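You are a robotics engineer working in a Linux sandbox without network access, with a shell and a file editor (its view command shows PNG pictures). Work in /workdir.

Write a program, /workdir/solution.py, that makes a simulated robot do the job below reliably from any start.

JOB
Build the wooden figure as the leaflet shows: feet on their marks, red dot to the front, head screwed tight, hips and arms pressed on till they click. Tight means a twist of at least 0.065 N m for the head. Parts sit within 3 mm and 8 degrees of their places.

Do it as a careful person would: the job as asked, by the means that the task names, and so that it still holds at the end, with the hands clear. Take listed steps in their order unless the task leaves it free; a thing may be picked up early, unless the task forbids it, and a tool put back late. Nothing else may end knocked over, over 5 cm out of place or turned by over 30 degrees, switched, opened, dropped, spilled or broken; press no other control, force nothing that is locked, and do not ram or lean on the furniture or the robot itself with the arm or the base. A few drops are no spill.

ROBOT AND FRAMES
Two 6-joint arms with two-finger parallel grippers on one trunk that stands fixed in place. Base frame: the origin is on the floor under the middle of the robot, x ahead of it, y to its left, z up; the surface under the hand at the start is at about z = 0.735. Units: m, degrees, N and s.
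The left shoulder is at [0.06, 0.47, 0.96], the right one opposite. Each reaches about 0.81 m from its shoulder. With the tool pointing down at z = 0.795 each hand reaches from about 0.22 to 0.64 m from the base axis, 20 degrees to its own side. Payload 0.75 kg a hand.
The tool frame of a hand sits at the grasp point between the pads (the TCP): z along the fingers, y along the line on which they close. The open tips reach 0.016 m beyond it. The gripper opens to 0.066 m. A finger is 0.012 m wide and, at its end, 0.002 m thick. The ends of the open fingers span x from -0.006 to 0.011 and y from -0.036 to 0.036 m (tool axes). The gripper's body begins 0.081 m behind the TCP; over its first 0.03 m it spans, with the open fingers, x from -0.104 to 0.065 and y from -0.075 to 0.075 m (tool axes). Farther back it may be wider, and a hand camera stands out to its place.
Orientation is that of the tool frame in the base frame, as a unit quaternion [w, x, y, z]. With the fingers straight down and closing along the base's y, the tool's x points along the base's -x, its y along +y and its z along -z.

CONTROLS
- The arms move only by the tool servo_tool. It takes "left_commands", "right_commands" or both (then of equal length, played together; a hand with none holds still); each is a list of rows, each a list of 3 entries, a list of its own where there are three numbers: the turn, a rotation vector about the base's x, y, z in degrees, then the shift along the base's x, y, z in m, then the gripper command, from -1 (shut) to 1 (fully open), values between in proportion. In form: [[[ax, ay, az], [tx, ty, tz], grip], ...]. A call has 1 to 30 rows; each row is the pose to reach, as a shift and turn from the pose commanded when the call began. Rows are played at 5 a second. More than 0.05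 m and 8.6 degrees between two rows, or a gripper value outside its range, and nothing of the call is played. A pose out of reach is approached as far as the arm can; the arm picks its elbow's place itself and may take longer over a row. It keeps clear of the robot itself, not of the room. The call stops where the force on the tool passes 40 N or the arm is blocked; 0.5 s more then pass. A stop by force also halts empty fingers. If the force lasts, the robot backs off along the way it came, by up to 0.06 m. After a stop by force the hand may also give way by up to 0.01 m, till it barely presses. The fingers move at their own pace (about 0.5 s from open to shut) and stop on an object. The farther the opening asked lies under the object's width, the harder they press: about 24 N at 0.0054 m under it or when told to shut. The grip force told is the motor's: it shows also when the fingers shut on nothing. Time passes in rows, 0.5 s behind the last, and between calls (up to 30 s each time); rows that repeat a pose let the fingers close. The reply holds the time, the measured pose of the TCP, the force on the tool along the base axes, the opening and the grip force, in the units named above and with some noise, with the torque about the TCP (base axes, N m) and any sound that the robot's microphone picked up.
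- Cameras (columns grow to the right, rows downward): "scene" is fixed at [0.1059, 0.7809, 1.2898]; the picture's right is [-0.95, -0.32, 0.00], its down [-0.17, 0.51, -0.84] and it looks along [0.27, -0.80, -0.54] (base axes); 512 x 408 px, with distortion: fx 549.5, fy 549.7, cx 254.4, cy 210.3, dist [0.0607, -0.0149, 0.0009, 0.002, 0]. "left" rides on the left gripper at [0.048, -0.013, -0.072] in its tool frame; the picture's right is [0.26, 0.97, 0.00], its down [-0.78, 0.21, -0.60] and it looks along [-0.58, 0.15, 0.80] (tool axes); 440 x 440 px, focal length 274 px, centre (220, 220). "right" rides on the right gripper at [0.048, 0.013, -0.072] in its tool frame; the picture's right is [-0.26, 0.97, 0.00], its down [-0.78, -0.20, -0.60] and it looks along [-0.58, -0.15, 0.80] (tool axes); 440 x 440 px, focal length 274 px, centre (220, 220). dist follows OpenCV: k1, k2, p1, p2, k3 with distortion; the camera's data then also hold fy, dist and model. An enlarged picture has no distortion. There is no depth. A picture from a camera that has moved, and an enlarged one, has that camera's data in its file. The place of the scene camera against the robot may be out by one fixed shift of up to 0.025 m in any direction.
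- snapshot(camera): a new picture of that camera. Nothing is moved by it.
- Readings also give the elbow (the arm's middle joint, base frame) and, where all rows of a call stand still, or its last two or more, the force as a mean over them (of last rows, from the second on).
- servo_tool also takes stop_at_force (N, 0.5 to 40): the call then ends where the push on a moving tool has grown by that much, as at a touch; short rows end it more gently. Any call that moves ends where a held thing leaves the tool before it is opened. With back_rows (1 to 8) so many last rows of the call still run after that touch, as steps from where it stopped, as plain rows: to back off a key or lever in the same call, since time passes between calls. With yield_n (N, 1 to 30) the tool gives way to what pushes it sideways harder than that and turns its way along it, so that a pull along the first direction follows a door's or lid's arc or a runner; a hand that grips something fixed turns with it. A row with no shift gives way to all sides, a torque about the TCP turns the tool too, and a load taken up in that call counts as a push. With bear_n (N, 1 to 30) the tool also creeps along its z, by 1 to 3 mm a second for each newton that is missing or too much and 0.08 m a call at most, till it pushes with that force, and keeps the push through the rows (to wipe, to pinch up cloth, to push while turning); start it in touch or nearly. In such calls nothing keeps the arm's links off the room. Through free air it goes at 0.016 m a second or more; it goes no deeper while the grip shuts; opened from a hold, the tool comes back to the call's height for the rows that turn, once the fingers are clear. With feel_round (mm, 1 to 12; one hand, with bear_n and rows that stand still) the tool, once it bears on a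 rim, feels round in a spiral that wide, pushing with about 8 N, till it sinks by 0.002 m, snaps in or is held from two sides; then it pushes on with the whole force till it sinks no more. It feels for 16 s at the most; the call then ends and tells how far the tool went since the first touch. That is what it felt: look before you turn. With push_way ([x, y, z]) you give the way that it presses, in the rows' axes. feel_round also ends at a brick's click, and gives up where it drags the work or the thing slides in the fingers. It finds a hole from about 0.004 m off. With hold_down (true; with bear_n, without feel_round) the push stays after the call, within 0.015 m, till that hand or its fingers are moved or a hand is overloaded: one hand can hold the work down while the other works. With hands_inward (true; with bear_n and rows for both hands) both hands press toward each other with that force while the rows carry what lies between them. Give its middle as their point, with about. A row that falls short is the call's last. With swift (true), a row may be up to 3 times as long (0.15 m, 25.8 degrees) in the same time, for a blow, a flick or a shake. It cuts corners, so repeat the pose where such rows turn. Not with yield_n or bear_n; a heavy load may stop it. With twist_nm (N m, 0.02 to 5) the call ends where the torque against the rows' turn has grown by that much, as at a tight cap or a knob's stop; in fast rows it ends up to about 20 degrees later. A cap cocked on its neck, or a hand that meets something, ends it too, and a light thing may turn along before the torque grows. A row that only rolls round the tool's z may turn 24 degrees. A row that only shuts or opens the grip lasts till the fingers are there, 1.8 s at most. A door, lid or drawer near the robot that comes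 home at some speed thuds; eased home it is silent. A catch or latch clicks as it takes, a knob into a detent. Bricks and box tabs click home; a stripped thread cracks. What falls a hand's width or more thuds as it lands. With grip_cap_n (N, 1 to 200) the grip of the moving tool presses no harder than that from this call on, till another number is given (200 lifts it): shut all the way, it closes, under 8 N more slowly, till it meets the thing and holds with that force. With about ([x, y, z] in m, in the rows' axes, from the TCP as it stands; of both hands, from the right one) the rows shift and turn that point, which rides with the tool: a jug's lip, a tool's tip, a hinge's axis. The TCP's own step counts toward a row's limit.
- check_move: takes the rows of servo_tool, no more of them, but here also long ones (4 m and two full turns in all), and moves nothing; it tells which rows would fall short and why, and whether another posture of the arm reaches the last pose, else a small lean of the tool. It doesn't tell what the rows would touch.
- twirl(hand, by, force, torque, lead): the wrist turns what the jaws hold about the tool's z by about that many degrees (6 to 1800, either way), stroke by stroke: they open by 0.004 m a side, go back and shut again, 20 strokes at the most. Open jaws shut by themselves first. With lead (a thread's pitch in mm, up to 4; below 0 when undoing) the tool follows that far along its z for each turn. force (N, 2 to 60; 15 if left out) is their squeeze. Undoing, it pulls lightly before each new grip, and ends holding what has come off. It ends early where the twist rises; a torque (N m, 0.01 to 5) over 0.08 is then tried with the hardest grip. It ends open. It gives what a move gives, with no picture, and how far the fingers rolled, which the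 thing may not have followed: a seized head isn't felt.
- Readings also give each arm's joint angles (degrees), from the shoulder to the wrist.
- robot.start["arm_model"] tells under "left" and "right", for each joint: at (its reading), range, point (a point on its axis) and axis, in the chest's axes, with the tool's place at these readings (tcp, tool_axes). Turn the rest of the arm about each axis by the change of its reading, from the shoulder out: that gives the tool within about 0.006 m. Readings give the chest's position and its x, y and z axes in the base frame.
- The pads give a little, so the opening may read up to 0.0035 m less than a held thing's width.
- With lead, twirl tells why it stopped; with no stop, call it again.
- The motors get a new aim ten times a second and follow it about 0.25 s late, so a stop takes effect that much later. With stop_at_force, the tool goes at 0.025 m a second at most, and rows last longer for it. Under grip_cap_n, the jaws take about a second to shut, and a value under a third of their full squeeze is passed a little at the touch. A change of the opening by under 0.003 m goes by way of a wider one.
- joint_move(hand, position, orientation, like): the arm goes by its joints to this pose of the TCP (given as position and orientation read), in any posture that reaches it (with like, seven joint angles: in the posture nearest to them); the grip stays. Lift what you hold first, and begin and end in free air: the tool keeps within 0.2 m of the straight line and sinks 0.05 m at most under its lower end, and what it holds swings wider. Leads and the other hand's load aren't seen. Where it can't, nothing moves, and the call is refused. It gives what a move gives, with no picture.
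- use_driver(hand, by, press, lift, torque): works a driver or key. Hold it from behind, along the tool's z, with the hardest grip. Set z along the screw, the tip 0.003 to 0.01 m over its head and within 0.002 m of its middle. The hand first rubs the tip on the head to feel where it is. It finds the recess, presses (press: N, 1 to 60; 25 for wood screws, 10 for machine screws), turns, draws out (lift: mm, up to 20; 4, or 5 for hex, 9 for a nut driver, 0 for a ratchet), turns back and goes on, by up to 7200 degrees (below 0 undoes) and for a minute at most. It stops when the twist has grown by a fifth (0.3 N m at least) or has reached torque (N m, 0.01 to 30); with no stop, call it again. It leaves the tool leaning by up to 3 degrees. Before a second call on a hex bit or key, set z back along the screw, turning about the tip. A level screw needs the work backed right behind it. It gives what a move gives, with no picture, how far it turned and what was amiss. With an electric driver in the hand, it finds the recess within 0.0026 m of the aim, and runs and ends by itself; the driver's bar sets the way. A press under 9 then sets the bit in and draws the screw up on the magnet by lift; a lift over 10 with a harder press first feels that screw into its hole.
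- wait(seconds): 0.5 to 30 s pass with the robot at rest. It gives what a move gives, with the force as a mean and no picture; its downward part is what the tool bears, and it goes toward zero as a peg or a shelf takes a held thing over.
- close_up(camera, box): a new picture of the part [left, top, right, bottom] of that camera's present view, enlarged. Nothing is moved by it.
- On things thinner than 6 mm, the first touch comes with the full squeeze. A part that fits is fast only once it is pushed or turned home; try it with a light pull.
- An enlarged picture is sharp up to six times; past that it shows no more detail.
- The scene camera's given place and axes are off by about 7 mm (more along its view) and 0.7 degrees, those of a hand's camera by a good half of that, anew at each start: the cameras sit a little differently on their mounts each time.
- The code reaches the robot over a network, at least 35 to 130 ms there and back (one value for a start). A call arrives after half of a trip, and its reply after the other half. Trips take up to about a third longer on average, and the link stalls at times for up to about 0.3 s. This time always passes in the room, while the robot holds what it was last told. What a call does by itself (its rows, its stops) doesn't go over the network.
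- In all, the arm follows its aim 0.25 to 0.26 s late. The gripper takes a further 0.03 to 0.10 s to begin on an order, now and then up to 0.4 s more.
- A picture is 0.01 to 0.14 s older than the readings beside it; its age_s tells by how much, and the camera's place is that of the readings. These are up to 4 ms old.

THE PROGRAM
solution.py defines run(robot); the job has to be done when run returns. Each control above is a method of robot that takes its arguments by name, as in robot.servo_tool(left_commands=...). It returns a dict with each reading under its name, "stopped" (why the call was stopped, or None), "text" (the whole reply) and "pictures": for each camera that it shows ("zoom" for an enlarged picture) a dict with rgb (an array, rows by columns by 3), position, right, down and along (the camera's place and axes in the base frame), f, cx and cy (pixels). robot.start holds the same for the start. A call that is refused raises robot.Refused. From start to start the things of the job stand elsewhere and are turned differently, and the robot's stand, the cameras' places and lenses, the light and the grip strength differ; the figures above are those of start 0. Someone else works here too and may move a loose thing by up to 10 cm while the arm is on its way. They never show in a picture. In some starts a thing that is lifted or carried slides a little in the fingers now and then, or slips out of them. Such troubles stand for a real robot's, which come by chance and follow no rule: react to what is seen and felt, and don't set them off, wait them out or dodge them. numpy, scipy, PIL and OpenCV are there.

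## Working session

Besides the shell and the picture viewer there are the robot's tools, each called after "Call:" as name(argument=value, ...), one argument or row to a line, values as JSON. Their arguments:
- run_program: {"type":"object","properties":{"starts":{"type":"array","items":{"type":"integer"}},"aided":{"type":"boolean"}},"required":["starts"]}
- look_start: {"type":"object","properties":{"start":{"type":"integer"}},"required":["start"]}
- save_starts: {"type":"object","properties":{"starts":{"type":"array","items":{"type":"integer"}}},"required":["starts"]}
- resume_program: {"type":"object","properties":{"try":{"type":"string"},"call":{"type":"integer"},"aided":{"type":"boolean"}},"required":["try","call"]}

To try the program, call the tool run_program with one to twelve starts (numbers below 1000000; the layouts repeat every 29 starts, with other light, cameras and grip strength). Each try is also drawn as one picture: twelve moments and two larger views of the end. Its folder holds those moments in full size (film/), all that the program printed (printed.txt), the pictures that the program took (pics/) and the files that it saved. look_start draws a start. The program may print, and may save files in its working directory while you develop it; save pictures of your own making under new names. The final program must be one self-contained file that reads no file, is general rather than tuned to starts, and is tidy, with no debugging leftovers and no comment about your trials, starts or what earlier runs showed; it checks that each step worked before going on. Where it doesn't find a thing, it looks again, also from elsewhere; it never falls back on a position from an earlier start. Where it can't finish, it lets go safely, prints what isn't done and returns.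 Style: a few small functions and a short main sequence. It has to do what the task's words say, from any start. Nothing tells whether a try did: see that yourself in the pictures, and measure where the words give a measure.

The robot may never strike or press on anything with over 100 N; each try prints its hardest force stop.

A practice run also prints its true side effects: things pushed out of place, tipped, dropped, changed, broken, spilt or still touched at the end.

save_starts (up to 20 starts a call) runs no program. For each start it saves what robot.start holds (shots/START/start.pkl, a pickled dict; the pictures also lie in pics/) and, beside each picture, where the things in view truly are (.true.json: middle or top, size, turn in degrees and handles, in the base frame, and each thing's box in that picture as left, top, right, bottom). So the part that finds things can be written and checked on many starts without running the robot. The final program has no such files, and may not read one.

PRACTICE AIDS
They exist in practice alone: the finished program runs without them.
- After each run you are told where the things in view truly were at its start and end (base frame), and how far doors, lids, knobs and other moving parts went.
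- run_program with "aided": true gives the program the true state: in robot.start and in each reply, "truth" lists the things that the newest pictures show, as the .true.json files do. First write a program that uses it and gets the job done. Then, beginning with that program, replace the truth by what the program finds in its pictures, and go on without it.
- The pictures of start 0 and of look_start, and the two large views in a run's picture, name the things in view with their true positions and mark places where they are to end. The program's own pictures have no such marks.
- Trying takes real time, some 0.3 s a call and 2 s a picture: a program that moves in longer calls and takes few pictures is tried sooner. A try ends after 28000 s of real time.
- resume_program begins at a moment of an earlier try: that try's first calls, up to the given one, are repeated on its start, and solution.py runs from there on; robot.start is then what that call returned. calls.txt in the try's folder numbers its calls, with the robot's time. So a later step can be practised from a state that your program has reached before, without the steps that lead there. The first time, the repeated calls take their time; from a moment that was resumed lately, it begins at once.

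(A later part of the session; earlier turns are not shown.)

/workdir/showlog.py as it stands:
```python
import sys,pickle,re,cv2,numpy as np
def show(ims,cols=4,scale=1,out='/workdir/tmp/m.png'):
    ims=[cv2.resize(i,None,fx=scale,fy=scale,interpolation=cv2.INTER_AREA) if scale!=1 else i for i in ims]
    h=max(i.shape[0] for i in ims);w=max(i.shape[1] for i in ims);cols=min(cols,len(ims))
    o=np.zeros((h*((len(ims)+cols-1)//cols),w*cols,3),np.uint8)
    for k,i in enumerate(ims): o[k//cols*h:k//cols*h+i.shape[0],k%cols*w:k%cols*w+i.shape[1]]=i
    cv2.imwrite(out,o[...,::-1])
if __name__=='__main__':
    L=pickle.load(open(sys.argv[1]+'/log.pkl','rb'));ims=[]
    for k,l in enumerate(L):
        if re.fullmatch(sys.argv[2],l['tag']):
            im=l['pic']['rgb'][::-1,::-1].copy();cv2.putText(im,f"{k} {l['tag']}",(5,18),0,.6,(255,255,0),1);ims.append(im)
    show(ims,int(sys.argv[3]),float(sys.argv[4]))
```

View /workdir/tmp/m.png

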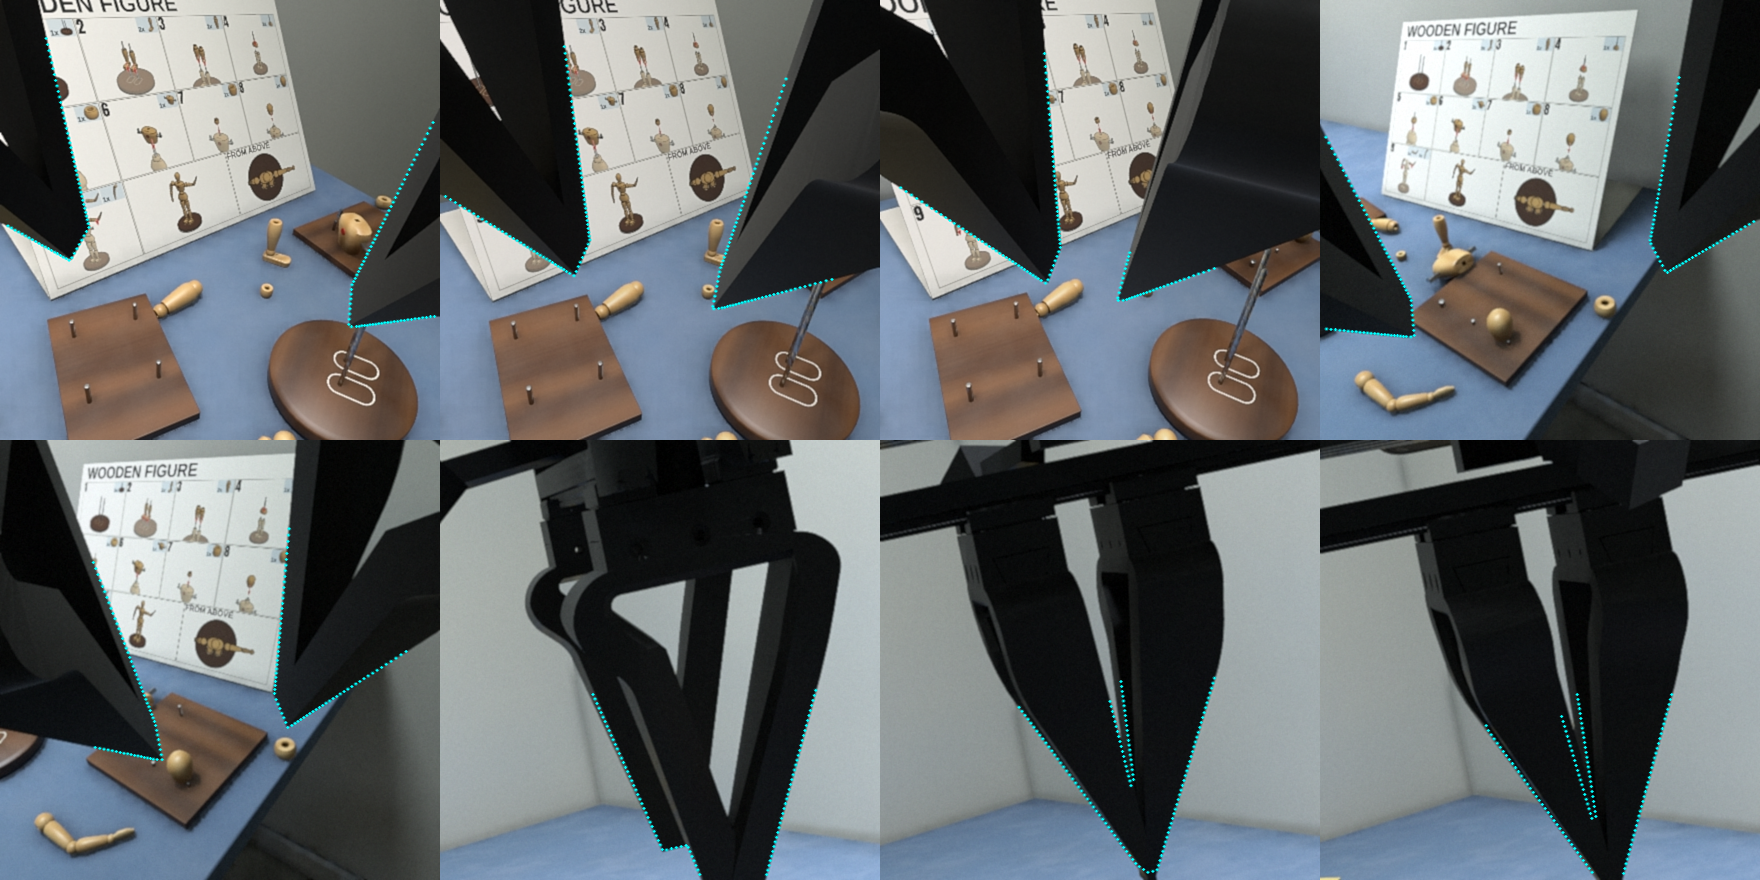

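```bash
cd /workdir; ls; cat src/a_geometry.py
```

```text
__pycache__
dev0.py
kin.py
montage.py
pics
runs
shots
showlog.py
solution.py
src
start0
tmp
tools_truth.py
"""Builds the wooden figure with two soft arms, guided by the two hand cameras."""
import itertools
from collections import namedtuple

import cv2
import numpy as np
from scipy.optimize import least_squares
from scipy.spatial import ConvexHull, cKDTree
from scipy.spatial.transform import Rotation

cv2.setNumThreads(1)
inv, norm, rad, deg = np.linalg.inv, np.linalg.norm, np.radians, np.degrees

# ---------------------------------------------------------------- geometry

TABLE, BOARD, DISC = 0.735, 0.747, 0.7555
UP = np.array([0.0, 0.0, 1.0])
SIDE = {"left": -1, "right": 1}
JOINT_LOW, JOINT_HIGH = rad([-175, -104, 2, -175, -105, -175]), rad([175, 70, 178, 175, 126, 175])
UPPER_ARM, FOREARM, WRIST = np.array([0.0595, 0.0, 0.3]), 0.3, 0.1997


def spin(axis, angle):
    """4 x 4 turns about a coordinate axis, for one angle or an array of them."""
    i, j = (axis + 1) % 3, (axis + 2) % 3
    T = np.zeros(np.shape(angle) + (4, 4))
    T[..., axis, axis] = T[..., 3, 3] = 1
    T[..., i, i] = T[..., j, j] = np.cos(angle)
    T[..., j, i] = np.sin(angle)
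    T[..., i, j] = -T[..., j, i]
    return T


def shift(x, y, z):
    T = np.eye(4)
    T[:3, 3] = x, y, z
    return T


def twist(x):
    """The pose that a rotation vector and a shift stand for."""
    T = shift(*x[3:6])
    T[:3, :3] = cv2.Rodrigues(np.array(x[:3], float))[0]
    return T


def turn_of(T):
    return Rotation.from_matrix(T[..., :3, :3]).as_rotvec()


def nudge(T, x):
    """T turned about its own origin and shifted, both along the parent's axes."""
    moved = twist(x) @ T
    moved[:3, 3] = T[:3, 3] + x[3:6]
    return moved


def gap(A, B):
    """The nudge that takes pose A to pose B."""
    return np.r_[turn_of(B @ inv(A)), B[:3, 3] - A[:3, 3]]


def apply(T, points):
    return points @ np.swapaxes(T[..., :3, :3], -1, -2) + (T[..., None, :3, 3] if T.ndim > 2 else T[:3, 3])


def unit(v):
    return v / np.maximum(norm(v, axis=-1, keepdims=True), 1e-12)


def heading(v):
    return np.arctan2(v[1], v[0])


def wrap(angle):
    return (angle + np.pi) % (2 * np.pi) - np.pi


def tool_turn(azimuth, lean, roll=0.0):
    """Fingers pointing down, then leant towards the azimuth and rolled (degrees)."""
    return spin(2, rad(azimuth)) @ spin(1, rad(180 - lean)) @ spin(2, rad(roll))


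def shoulder(side):
    return np.array([0.06, -0.47 * SIDE[side], 0.96])


def links(side, q):
    """Poses of the elbow, the wrist and the tool at the joint angles q (... x 6)."""
    elbow = shift(*shoulder(side)) @ spin(2, q[..., 0]) @ spin(1, q[..., 1]) @ shift(*UPPER_ARM)
    wrist = elbow @ spin(1, q[..., 2]) @ shift(0, 0, FOREARM) @ spin(2, q[..., 3])
    return elbow, wrist, wrist @ spin(1, q[..., 4]) @ spin(2, q[..., 5]) @ shift(0, 0, WRIST)


def joints(side, T):
    """Joint angles for tool poses, and by how much they clear the limits (below 0: out of reach)."""
    w = T[..., :3, 3] - WRIST * T[..., :3, 2] - shoulder(side)
    upper, kink = norm(UPPER_ARM), np.arctan2(UPPER_ARM[0], UPPER_ARM[2])
    c = ((w * w).sum(-1) - upper**2 - FOREARM**2) / (2 * upper * FOREARM)
    bend = np.arccos(np.clip(c, -1, 1))
    yaw = np.arctan2(w[..., 1], w[..., 0])
    pitch = np.arctan2(np.hypot(w[..., 0], w[..., 1]), w[..., 2]) - kink
    pitch = pitch - np.arctan2(FOREARM * np.sin(bend), upper + FOREARM * np.cos(bend))
    M = spin(1, -pitch - bend - kink) @ spin(2, -yaw) @ T
    q = np.stack([yaw, pitch, bend + kink, np.arctan2(M[..., 1, 2], M[..., 0, 2]),
                  np.arccos(np.clip(M[..., 2, 2], -1, 1)), np.arctan2(M[..., 2, 1], -M[..., 2, 0])], -1)
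    room = np.minimum(q - JOINT_LOW, JOINT_HIGH - q).min(-1)
    return q, np.minimum(np.minimum(room, q[..., 4] - rad(6)), (0.985 - c) * 3)


def camera_mount(side):
    s = SIDE[side]
    u, _, v = np.linalg.svd([[-0.2558 * s, -0.7763, -0.5762], [0.9667, -0.2054 * s, -0.1525 * s], [0, -0.596, 0.803]])
    T = shift(0.0482, 0.0128 * s, -0.0726)
    T[:3, :3] = u @ v
    return T
```

```bash
cd /workdir; cat src/b_shapes.py src/c_vision.py; cat tmp/shapefit.py
```

```text
# ---------------------------------------------------------------- shapes, as convex lumps (sizes in mm)

# An outline of a material is not traced where it lies over one of the materials listed with it.
MATERIALS = {"wood": ["wood"], "brown": ["wood", "metal"], "metal": ["wood", "metal"], "black": ["black", "wood"],
             "mark": ["wood", "metal"]}


class Lump:
    def __init__(self, points, kind="wood", traced=True):
        self.points, self.kind, self.traced = np.reshape(points, (-1, 3)) / 1000, kind, traced
        self.planes = ConvexHull(self.points).equations if kind == "black" else None


def rings(rows, power=2.0, count=24):
    """Superellipses with the rows (z, radius) or (z, half width, half depth)."""
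    a = np.arange(count) * 2 * np.pi / count
    c, s = (np.sign(v) * abs(v) ** (2 / power) for v in (np.cos(a), np.sin(a)))
    return np.vstack([np.c_[row[1] * c, row[-1] * s, np.full(count, row[0])] for row in rows])


def ball(radius):
    return rings([(radius * np.sin(a), radius * np.cos(a)) for a in rad(np.arange(-80, 81, 20))], count=16)


def box(x, y, z):
    return np.array(list(itertools.product(x, y, z)), float)


def limb(points, x, z, angle):
    """Points laid from (x, z) along the direction that is turned by the angle from up towards x."""
    return apply(shift(x, 0, z) @ spin(1, rad(angle)), points)


# ---------------------------------------------------------------- fitting shapes to pictures

TABLE_TINT = np.array([-0.52, 0.005])


def tints(rgb):
    """Warmth and greenness of colours, both independent of the brightness."""
    r, g, b = np.moveaxis(np.log(rgb + 6.0), -1, 0)
    return np.stack([r - b, g - (r + b) / 2], -1)


def soft(x):
    return np.clip(0.5 + x, 0, 1)


def colour_classes(rgb, cast):
    """How much each colour looks like each material, from 0 to 1."""
    warmth, green = np.moveaxis(tints(rgb) - cast, -1, 0)
    light = rgb.max(-1)
    warm = soft((warmth - 0.2) / 0.15) * soft((light - 18) / 12)
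    yellow = green / np.maximum(warmth, 0.25)
    return {"warm": warm, "wood": warm * soft((yellow - 0.04) / 0.08) * soft((0.33 - yellow) / 0.08),
            "brown": warm * soft((0.04 - yellow) / 0.08) * soft((yellow + 0.27) / 0.1),
            "red": warm * soft((-0.3 - yellow) / 0.1) * soft((warmth - 0.6) / 0.2),
            "cloth": warm * soft((yellow - 0.33) / 0.08),
            "blue": soft((-0.25 - warmth) / 0.15) * soft((light - 30) / 15),
            "black": soft((70 - light) / 40)}


class View:
    """A picture with its lens, the readings of the hand that took it, and the camera's colour cast."""

    def __init__(self, picture, side, q, opening, cast):
        self.rgb = np.ascontiguousarray(picture["rgb"])
        self.f, self.centre = picture["f"], np.array([picture["cx"], picture["cy"]]) - 0.5
        self.size = np.array(self.rgb.shape[1::-1])
        self.side, self.q, self.opening, self.cast = side, q, opening, cast

    def project(self, X):
        return X[..., :2] / np.maximum(X[..., 2:], 0.004) * self.f + self.centre

    def ray(self, uv):
        return unit(np.append((uv - self.centre) / self.f, np.ones(np.shape(uv)[:-1] + (1,)), -1))

    def shows(self, uv, border=2):
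        return ((uv > border) & (uv < self.size - 1 - border)).all(-1)

    def sample(self, uv, image=None):
        image = self.rgb if image is None else image
        return cv2.remap(image, uv.astype(np.float32), None, cv2.INTER_LINEAR, borderMode=cv2.BORDER_REPLICATE)

    def classes(self):
        return colour_classes(cv2.GaussianBlur(self.rgb.astype(np.float32), (0, 0), 0.7), self.cast)


def paint(image, uv, value=1):
    """Fills the convex hull of the points."""
    cv2.fillConvexPoly(image, cv2.convexHull(np.rint(np.clip(uv, -9000, 9000) * 8).astype(np.int32)), value, shift=3)


def outline(view, lump, T, spacing):
    """Points of a lump that lie on its outline in the picture, with the outward normals there."""
    uv = view.project(apply(T, lump.points))
    first = cv2.convexHull(uv.astype(np.float32), returnPoints=False)[:, 0]
    second = np.roll(first, -1)
    side = uv[second] - uv[first]
    length = norm(side, axis=1) + 1e-9
    run = np.cumsum(length)
    at = np.arange(spacing / 2, run[-1], max(spacing, run[-1] / 400))
    k = np.searchsorted(run, at)
    back = ((run[k] - at) / length[k])[:, None]
    return lump.points[first[k]] * back + lump.points[second[k]] * (1 - back), unit(side[k, ::-1] * [1, -1])


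def hidden(X, lump, T):
    """Which points (camera frame) lie behind a lump at the pose T."""
    normals = lump.planes[:, :3] @ T[:3, :3].T
    start, rate = lump.planes[:, 3] - normals @ T[:3, 3] - 0.0004, X @ normals.T
    t = -start / np.where(abs(rate) < 1e-9, 1e-9, rate)
    enter, leave = np.where(rate < 0, t, 0).max(1), np.where(rate > 0, t, 9).min(1)
    return (enter < leave) & (enter < 1)


def visible_edges(view, bodies, spacing):
    """Rows of (body, material, point, normal) for the outlines that nothing hides or blends with."""
    cover = {kind: np.zeros(view.size[::-1], np.uint8) for kind in MATERIALS}
    lumps = []
    for index, (shape, T) in enumerate(bodies):
        for lump in shape:
            X = apply(T, lump.points)
            uv = view.project(X)
            if X[:, 2].max() > 0.01 and (uv.max(0) > 0).all() and (uv.min(0) < view.size).all():
                paint(cover[lump.kind], uv)
                lumps.append((index, lump, T))
    rows = [np.zeros((0, 7))]
    for index, lump, T in lumps:
        if lump.traced:
            points, normals = outline(view, lump, T, spacing)
            X = apply(T, points)
            uv = view.project(X)
            keep = view.shows(uv, 4)
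            x, y = np.clip(np.rint(uv + 3 * normals), 0, view.size - 1).astype(int).T
            for kind in MATERIALS[lump.kind]:
                keep &= cover[kind][y, x] == 0
            for _, other, To in lumps:
                if other.kind == "black" != lump.kind and keep.any():
                    keep[keep] = ~hidden(X[keep], other, To)
            label = np.tile([index, list(MATERIALS).index(lump.kind)], (keep.sum(), 1))
            rows.append(np.c_[label, points[keep], normals[keep]])
    return np.vstack(rows)


def find_edges(view, uv, normals, kinds, reach):
    """Offsets along the normals to the edges that best suit the materials, and how clear these are."""
    step = max(0.5, reach / 14)
    s = np.arange(-17, 18) * step + 0.0
    s = np.r_[s[0] - np.arange(5, 0, -1) * step, s, s[-1] + np.arange(1, 6) * step]
    rgb = view.sample(uv[:, None] + s[:, None] * normals[:, None]).astype(np.float32)
    rgb = cv2.GaussianBlur(rgb, (7, 1), max(0.6 / step, 0.6), sigmaY=1e-3)
    root = np.sqrt(rgb + 4)
    slope = np.gradient(root, axis=1) / min(step, 1.0)
    contrast, rise = norm(slope, axis=2), slope.sum(2) / 1.7
    wide = max(1, round(2 / step))
    look = colour_classes(rgb, view.cast)
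    inner, outer = (lambda a: np.roll(a, wide, 1)), (lambda a: np.roll(a, -wide, 1))
    pale = root.min(2)
    score = np.choose(kinds[:, None], [
        contrast * inner(0.2 * look["warm"] + 0.8 * look["wood"]) * (1 - 0.85 * outer(look["wood"])),
        2 * contrast * inner(look["warm"]) * (1 - outer(look["warm"])),
        0.6 * contrast * (1 - 0.8 * inner(np.maximum(look["blue"], look["wood"]))),
        np.maximum(rise, 0) * inner(look["black"]),
        0.5 * (pale - np.maximum(np.roll(pale, 2 * wide, 1), np.roll(pale, -2 * wide, 1))),
    ])
    k = (score * np.exp(-0.5 * (s / reach) ** 2) * (abs(s) <= 1.22 * reach)).argmax(1)
    sharp = np.where(kinds[:, None] == 4, pale, contrast)
    n, k = np.arange(len(k)), np.clip(k, 3, len(s) - 4)
    clear = score[n, k]
    for _ in range(2):
        k = k + np.argmax([sharp[n, k - 1], sharp[n, k], sharp[n, k + 1]], 0) - 1
    a, b, c = sharp[n, k - 1], sharp[n, k], sharp[n, k + 1]
    return s[k] + step * np.clip(0.5 * (a - c) / np.minimum(a - 2 * b + c, -1e-6), -1, 1), soft((clear - 0.3) / 0.3)


Fit = namedtuple("Fit", "x information support")


def fit(views, scene, sigma, reaches, start=None):
    """Finds the parameters x under which the outlines of scene(x) lie on the edges in the pictures.

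    scene(x) lists, for each view, its (shape, pose in the camera's frame); sigma is the spread of
    each parameter about 0, and reaches are the search ranges (m) of the successive rounds.
    support[view][body] counts the outline points that found their edge, and all that are in sight.
    """
    sigma = np.asarray(sigma, float)
    x = np.zeros(len(sigma)) if start is None else np.array(start, float)
    for reach in reaches:
        now, moved = scene(x), [scene(x + step) for step in np.eye(len(x)) * 1e-6]
        rates, misses, trusts, scales, owners = [], [], [], [], []
        for v, view in enumerate(views):
            rows = visible_edges(view, now[v], 7)
            if not len(rows):
                continue
            body, kinds, normals = rows[:, 0].astype(int), rows[:, 1].astype(int), rows[:, 5:]
            points = np.c_[rows[:, 2:5], np.ones(len(rows))]
            poses = np.array([T for _, T in now[v]])
            X = np.einsum("nij,nj->ni", poses[body], points)[:, :3]
            pixel = np.median(X[:, 2]) / view.f
            pixels = np.clip(reach / pixel, 2.5, 70)
            miss, trust = find_edges(view, view.project(X), normals, kinds, pixels)
            pull = np.c_[normals, -(normals * X[:, :2]).sum(1) / X[:, 2]] * view.f / X[:, 2:]
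            change = (np.array([[T for _, T in m[v]] for m in moved]) - poses)[:, :, :3].reshape(len(x), -1, 12) * 1e6
            noise = 1.0 + 0.0003 / pixel
            rates.append(np.einsum("knp,np->nk", change[:, body], (pull[:, :, None] * points[:, None]).reshape(-1, 12))
                         / noise)
            misses.append(miss / noise)
            trusts.append(trust * np.where(kinds == 2, 0.5, 1))
            scales.append(np.full(len(miss), max(pixels / 4, 0.4 + 0.0001 / pixel) / noise))
            owners.append(np.c_[np.full(len(miss), v), body])
        support = [np.zeros((len(bodies), 2)) for bodies in now]
        if not rates:
            return Fit(x, np.diag(sigma**-2), support)
        J, miss, trust, scale = (np.concatenate(a) for a in (rates, misses, trusts, scales))
        step = np.zeros(len(x))
        for widen in (3, 2, 1.4, 1, 1):
            weight = trust / (1 + ((miss - J @ step) / (scale * widen)) ** 2) ** 2
            information = (J.T * weight) @ J + np.diag(sigma**-2)
            step = np.linalg.solve(information, J.T @ (weight * miss) - x / sigma**2)
        x = x + step
    for (v, body), good in zip(np.vstack(owners), (abs(miss - J @ step) < 0.65) & (trust > 0.2)):
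        support[v][body] += good, 1
    return Fit(x, information, support)
import sys,os; sys.path.insert(0,'/workdir')
os.environ['OMP_NUM_THREADS']='1'
import pickle
for f in ('a_geometry','b_shapes','c_vision'): exec(open(f'/workdir/src/{f}.py').read())
from showlog import show
np.set_printoptions(precision=3,suppress=True,linewidth=170)
def cast_of(rgb):
    t=tints(cv2.GaussianBlur(rgb.astype(np.float32),(0,0),1.5));m=(t[...,0]<-0.3)&(rgb.max(2)>80)
    return np.median(t[m],0)-TABLE_TINT
def mkview(l,cast):
    h=l['h'];q,room=joints(h,l['T'][h]);q=q if abs(q-l['q'][h]).max()<.05 else l['q'][h]
    return View(l['pic'],h,q,l['last'][h+'_grip_width'],cast)
def overlay(view,bodies,flip=True,zoom=1):
    im=cv2.resize(view.rgb,None,fx=zoom,fy=zoom,interpolation=cv2.INTER_CUBIC);rows=visible_edges(view,bodies,5)
    for r in rows:
        u=(view.project(apply(bodies[int(r[0])][1],r[2:5]))+.5)*zoom-.5;cv2.circle(im,tuple(np.rint(u*8).astype(int)),7,[(0,255,0),(255,0,255),(255,0,0),(0,255,255),(255,0,0)][int(r[1])],-1,cv2.LINE_AA,3)
    return im[::-1,::-1].copy() if flip else im
def shapefit(views,scene,sigma,build,p0,psig,reaches,x=None,which=0):
    """scene(x,shape); shape params refined with poses"""
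    p0=np.array(p0,float);p=p0.copy();psig=np.broadcast_to(psig,p.shape).astype(float);sigma=np.array(sigma,float);x=np.zeros(len(sigma)) if x is None else x
    for reach in reaches:
        shape=build(p);shapes=[build(p+e*1e-3) for e in np.eye(len(p))]
        now=scene(x,shape);moved=[scene(x+e*1e-6,shape) for e in np.eye(len(x))];sm=[scene(x,s) for s in shapes]
        Js,ms,ts,ss=[],[],[],[]
        for v,view in enumerate(views):
            rows=visible_edges(view,now[v],4)
            if not len(rows): continue
            body,kinds,normals=rows[:,0].astype(int),rows[:,1].astype(int),rows[:,5:];P=np.c_[rows[:,2:5],np.ones(len(rows))]
            poses=np.array([T for _,T in now[v]]);X=np.einsum('nij,nj->ni',poses[body],P)[:,:3];pixel=np.median(X[:,2])/view.f;pixels=np.clip(reach/pixel,2.5,70)
            uv=view.project(X);miss,trust=find_edges(view,uv,normals,kinds,pixels)
            pull=np.c_[normals,-(normals*X[:,:2]).sum(1)/X[:,2]]*view.f/X[:,2:]
            ch=(np.array([[T for _,T in m[v]] for m in moved])-poses)[:,:,:3].reshape(len(x),-1,12)*1e6
            J=np.einsum('knp,np->nk',ch[:,body],(pull[:,:,None]*P[:,None]).reshape(-1,12));Jp=np.zeros((len(rows),len(p)))
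            for b,(sh,T) in enumerate(now[v]):
                for li,lump in enumerate(sh):
                    if not lump.traced: continue
                    W=apply(T,lump.points);U=view.project(W);idx=cv2.convexHull(U.astype(np.float32),returnPoints=False)[:,0];nx=np.roll(idx,-1)
                    A=lump.points[idx];Bv=lump.points[nx]-A;sel=np.where(body==b)[0]
                    if not len(sel): continue
                    t=np.clip(((P[sel,None,:3]-A)*Bv).sum(2)/((Bv*Bv).sum(1)+1e-18),0,1);d=norm(A+t[...,None]*Bv-P[sel,None,:3],axis=2);k=d.argmin(1);ok=d.min(1)<1e-7
                    sel,k,t=sel[ok],k[ok],t[np.arange(len(k)),k][ok]
                    dP=np.array([s[v][b][0][li].points-lump.points for s in sm])*1e3
                    dX=(dP[:,idx[k]]*(1-t)[:,None]+dP[:,nx[k]]*t[:,None])@T[:3,:3].T
                    Jp[sel]=(dX*pull[sel]).sum(2).T
            Js.append(np.c_[J,Jp]);ms.append(miss);ts.append(trust);ss.append(np.full(len(miss),max(pixels/4,.7)))
        J,miss,trust,scale=(np.concatenate(a) for a in (Js,ms,ts,ss));sg=np.r_[sigma,psig];z=np.r_[x,p-p0];step=np.zeros(len(z))
        for widen in (3,2,1.4,1,1):
            w=trust/(1+((miss-J@step)/(scale*widen))**2)**2/2
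            step=np.linalg.solve((J.T*w)@J+np.diag(sg**-2),J.T@(w*miss)-z/sg**2)
        x=x+step[:len(x)];p=p+step[len(x):]
    r=(miss-J@step)[trust>.5];print('pts',len(miss),'trusted',len(r),'median',np.median(abs(r)).round(2),'<1px',(abs(r)<1).mean().round(2))
    return x,p
```

```bash
cd /workdir; cat dev0.py; cat tmp/fit_finger.py; cat tmp/calib9.py; cat tools_truth.py montage.py showlog.py
```

```text
import numpy as np, pickle, time
from scipy.spatial.transform import Rotation
np.set_printoptions(precision=4,suppress=True,linewidth=160)
def rot(v): return Rotation.from_rotvec(v).as_matrix()
def rotvec(R): return Rotation.from_matrix(R).as_rotvec()
def rz(a): return rot([0,0,a])
def ry(a): return rot([0,a,0])
def pose(R=np.eye(3),p=(0,0,0)):
    T=np.eye(4);T[:3,:3]=R;T[:3,3]=p;return T
inv=np.linalg.inv
SIDE={'left':-1,'right':1}
def shoulder(h): return np.array([0.06,-0.47*SIDE[h],0.96])
def fk(h,a):
    R=rz(a[0])@ry(a[1]);p=shoulder(h)+R@[0.0595,0,0.3]
    R=R@ry(a[2]);p=p+R@[0,0,0.3]
    R=R@rz(a[3])@ry(a[4])@rz(a[5])
    return pose(R,p+R@[0,0,0.1997])
LO=np.radians([-175,-104,2,-175,-105,-175]);HI=np.radians([175,70,178,175,126,175])
def ik(h,T):
    w=T[:3,3]-0.1997*T[:3,2]-shoulder(h)
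    a0=np.arctan2(w[1],w[0]);r=np.hypot(w[0],w[1]);d=np.hypot(r,w[2])
    L1=np.hypot(.0595,.3);off=np.arctan2(.0595,.3)
    c=(d*d-L1*L1-.09)/(2*L1*.3)
    if abs(c)>1: return None
    e=np.arccos(c)
    a1=np.arctan2(r,w[2])-np.arctan2(.3*np.sin(e),L1+.3*c)-off
    a2=e+off
    M=(rz(a0)@ry(a1+a2)).T@T[:3,:3]
    a=np.array([a0,a1,a2,np.arctan2(M[1,2],M[0,2]),np.arccos(np.clip(M[2,2],-1,1)),np.arctan2(M[2,1],-M[2,0])])
    return a if (a>LO).all() and (a<HI).all() else None
def toolR(az,lean,roll=0):
    return rz(np.radians(az))@ry(np.radians(180-lean))@rz(np.radians(roll))
def cam_mount(h):
    s=SIDE[h]
    R=np.array([[-s*0.2558,0.9667,0.0],[-0.7763,-s*0.2054,-0.596],[-0.5762,-s*0.1525,0.803]]).T
    u,_,v=np.linalg.svd(R)
    return pose(u@v,[0.0482,s*0.0128,-0.0726])
class Bot:
    def __init__(s,robot):
        s.r=robot;s.last=robot.start;s.grip={'left':1.,'right':1.};s.log=[]
        for h in SIDE:
            if s.last[h+'_gripper_force']>3: s.grip[h]=-1.
    def T(s,h):
        r=s.last;return pose(Rotation.from_quat(np.roll(r[h+'_orientation'],-1)).as_matrix(),r[h+'_position'])
    def q(s,h):
        q=np.radians(np.array(s.last[h+'_joint angles']))[[0,1,3,4,5,6]];k=SIDE[h]
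        return q*[k,1,1,k,1,k]
    def play(s,h,Ts,T0=None,**kw):
        T0=s.T(h) if T0 is None else T0
        while Ts:
            part,Ts=Ts[:30],Ts[30:]
            rows=[[np.degrees(rotvec(T[:3,:3]@T0[:3,:3].T)).tolist(),(T[:3,3]-T0[:3,3]).tolist(),s.grip[h]] for T in part]
            s.last=s.r.servo_tool(**{h+'_commands':rows},**kw)
            if s.last['stopped']: print('STOP',s.last['stopped']);break
            T0=part[-1]
        return s.last
    def line(s,h,T,step=0.03,astep=7,**kw):
        T0=s.T(h);d=T[:3,3]-T0[:3,3];w=rotvec(T[:3,:3]@T0[:3,:3].T)
        n=int(max(np.linalg.norm(d)/step,np.degrees(np.linalg.norm(w))/astep))+1
        return s.play(h,[pose(rot(w*k/n)@T0[:3,:3],T0[:3,3]+d*k/n) for k in range(1,n+1)],**kw)
    def swing(s,h,T):
        T0=s.T(h);a=ik(h,T0);b=ik(h,T);d=T[:3,3]-T0[:3,3]
        if b is None: raise ValueError('no ik')
        n=int(max(np.linalg.norm(d)/0.035,np.degrees(np.abs(b-a).sum())/8))+1
        return s.play(h,[pose(fk(h,a+(b-a)*k/n)[:3,:3],T0[:3,3]+d*k/n) for k in range(1,n+1)])
    def err(s,h,T):
        M=s.T(h);return (T[:3,3]-M[:3,3])*1000,np.degrees(rotvec(T[:3,:3]@M[:3,:3].T))
    def setgrip(s,h,g,**kw):
        s.grip[h]=g;s.last=s.r.servo_tool(**{h+'_commands':[[[0,0,0],[0,0,0],g]]*3},**kw);return s.last
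    def pic(s,h,box=None,tag=''):
        r=s.r.snapshot(camera=h) if box is None else s.r.close_up(camera=h,box=[float(x) for x in box])
        p=list(r['pictures'].values())[0]
        s.log.append(dict(h=h,pic=p,T={k:s.T(k) for k in SIDE},q={k:s.q(k) for k in SIDE},truth=r.get('truth'),tag=tag,last={k:v for k,v in s.last.items() if k not in('pictures','arm_model')}))
        return p
    def save(s): pickle.dump(s.log,open('log.pkl','wb'))
def aim(h,target,dist,az,lean,roll=0):
    R=toolR(az,lean,roll);C=cam_mount(h)
    return pose(R,np.array(target)-R@(C[:3,3]+dist*C[:3,2]))
def thing(truth,name,k=0):
    l=truth['things'] if isinstance(truth,dict) else truth
    return [t for t in l if t['name']==name][k]
OFF1={'left':np.radians([0,-.4,.6,-.2,-.8,3.6]),'right':np.radians([1,1.3,-.6,-2.9,.3,-1.6])}
def cmd(h,T,off=OFF1):
    a=ik(h,T)
    if a is None: raise ValueError(f'no ik {h} {T[:3,3]}')
    return fk(h,a-off[h])
def zoombox(b,h,P,half,off=OFF1):
    C=fk(h,ik(h,b.T(h))+off[h])@cam_mount(h);Y=inv(C)@np.r_[P,1];u=220+273.9*Y[:2]/Y[2];r=max(273.9*half/Y[2],36.7)
    u=np.clip(u,r,440-r)
    return [u[0]-r,u[1]-r,u[0]+r,u[1]+r]
exec(open('/workdir/tmp/shapefit.py').read())
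L=pickle.load(open('runs/007_start1/log.pkl','rb'));M=pickle.load(open('runs/009_start1/log.pkl','rb'))
casts={h:cast_of(next(l for l in L if l['h']==h and l['tag']=='fingers')['pic']['rgb']) for h in SIDE};print(casts)
def build(p):
    a=np.c_[p[:8].reshape(4,2),[16]*4];b=np.c_[p[8:16].reshape(4,2),[-26]*4];c=box((-33,30),(3,30),(-60,-45))
    return [[Lump(np.vstack([a,b])*[1,s,1],'black'),Lump(np.vstack([b,c])*[1,s,1],'black',False)] for s in(1,-1)]
p0=[-5.5,0,5.5,0,5.5,1.5,-5.5,1.5, -24,2.5,20,2.5,20,21,-24,21]
own=[mkview(l,casts[l['h']]) for l in L if l['tag'] in('fingersz','fingers') and l['last'][l['h']+'_grip_width']>.01]
ext=[(mkview(l,casts[l['h']]),l) for l in M if l['tag'] in('grip','gripz')]
cal=pickle.load(open('tmp/cal1.pkl','rb'))
def fing(sh,T,w): return [(sh[0],T@shift(0,w/2,0)),(sh[1],T@shift(0,-w/2,0))]
def scene(x,sh):
    o=[fing(sh,inv(camera_mount(v.side)@twist(x[:6] if v.side=='left' else x[6:12])),v.opening) for v in own]
    for k,(v,l) in enumerate(ext):
        C=links('right',v.q+cal['right'][:6])[2]@camera_mount('right')@twist(cal['right'][6:]);T=links('left',l['q']['left']+cal['left'][:6])[2]@twist(x[12+k//2*6:18+k//2*6])
        o.append(fing(sh,inv(C)@T,l['last']['left_grip_width']))
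    return o
views=own+[v for v,l in ext];sigma=([.008]*3+[.004]*3)*2+([.012]*3+[.002]*3)*4
x0=np.zeros(36);x0[:6]=cal['left'][6:];x0[6:12]=cal['right'][6:]
sh=build(np.array(p0,float));r=fit(views,lambda x:scene(x,sh),sigma,[.006,.005,.004,.003,.002],x0)
x,p=shapefit(views,scene,sigma,build,p0,[.5,.2]*2+[.5,1]*2+[3]*8,[.003,.002,.002,.001,.001,.0005,.0005,.0005],r.x)
print(p.round(2));print((x*([57.3]*3+[1000]*3)*6 if 0 else x.reshape(-1,6)*([57.3]*3+[1000]*3)))
s=scene(x,build(p));show([overlay(views[k],s[k]) for k in (1,5,7,9,13,17,21,23)],4)
pickle.dump((x,p),open('tmp/finger.pkl','wb'))
import sys; sys.path.insert(0,'/workdir'); sys.path.insert(0,'/workdir/tmp')
from basefit import *
out=pickle.load(open('tmp/cp.pkl','rb'));o=out['runs/005_start1'];cal={}
for h in SIDE:
    s=[x for x in o if x['h']==h]
    sig=np.r_[[.04]*6,[.008]*3,[.004]*3]
    def res(z):
        x=z*sig;r=[]
        for l in s:
            a=ik(h,l['M']);T=fk(h,a+x[:6])@cam_mount(h)@D(x[6:12])
            E=inv(T)@pose(p=[0,0,.0045])@l['C'];P=np.array([0,0,.25])
            r.append(np.r_[np.degrees(rotvec(E[:3,:3])),(E[:3,:3]@P+E[:3,3]-P)*1000])
        return np.array(r)
    r=least_squares(lambda z:np.r_[(res(z)/[.2,.2,.2,.5,.5,.5]).ravel(),z],np.zeros(12));cal[h]=r.x*sig
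    print(h,np.sqrt((res(r.x)**2).mean(0)),np.degrees(cal[h][:9]),cal[h][9:]*1e3)
pickle.dump(cal,open('tmp/cal1.pkl','wb'))
import json,glob,pickle,numpy as np
def truth(s):
    out={}
    for c in ('scene','left','right'):
        for t in json.load(open(f'shots/{s}/pics/000_{c}.true.json'))['things']:
            out[(t['name'],tuple(t['centre']))]=t
    return list(out.values())
if __name__=='__main__':
  for s in range(29):
    d=pickle.load(open(f'shots/{s}/start.pkl','rb'))
    print('==',s,'scene',d['pictures']['scene']['position'], 'L',d['left_position'],'R',d['right_position'])
    for t in sorted(truth(s),key=lambda t:t['name']):
        print('   %-18s'%t['name'],t['centre'],'yaw',t.get('yaw'),'tilt',t.get('tilt'),t.get('foot_top_z'))
import sys
from PIL import Image
def montage(files,out,cols=3,scale=1.0):
    ims=[Image.open(f).convert('RGB') for f in files]
    if scale!=1: ims=[i.resize((int(i.width*scale),int(i.height*scale)),Image.LANCZOS) for i in ims]
    w=max(i.width for i in ims);h=max(i.height for i in ims)
    cols=min(cols,len(ims))
    im=Image.new('RGB',(w*cols,h*((len(ims)+cols-1)//cols)))
    for k,i in enumerate(ims): im.paste(i,((k%cols)*w,(k//cols)*h))
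    im.save(out)
if __name__=='__main__':
    montage(sys.argv[4:],sys.argv[1],int(sys.argv[2]),float(sys.argv[3]))
import sys,pickle,re,cv2,numpy as np
def show(ims,cols=4,scale=1,out='/workdir/tmp/m.png'):
    ims=[cv2.resize(i,None,fx=scale,fy=scale,interpolation=cv2.INTER_AREA) if scale!=1 else i for i in ims]
    h=max(i.shape[0] for i in ims);w=max(i.shape[1] for i in ims);cols=min(cols,len(ims))
    o=np.zeros((h*((len(ims)+cols-1)//cols),w*cols,3),np.uint8)
    for k,i in enumerate(ims): o[k//cols*h:k//cols*h+i.shape[0],k%cols*w:k%cols*w+i.shape[1]]=i
    cv2.imwrite(out,o[...,::-1])
if __name__=='__main__':
    L=pickle.load(open(sys.argv[1]+'/log.pkl','rb'));ims=[]
    for k,l in enumerate(L):
        if re.fullmatch(sys.argv[2],l['tag']):
            im=l['pic']['rgb'][::-1,::-1].copy();cv2.putText(im,f"{k} {l['tag']}",(5,18),0,.6,(255,255,0),1);ims.append(im)
    show(ims,int(sys.argv[3]),float(sys.argv[4]))
```

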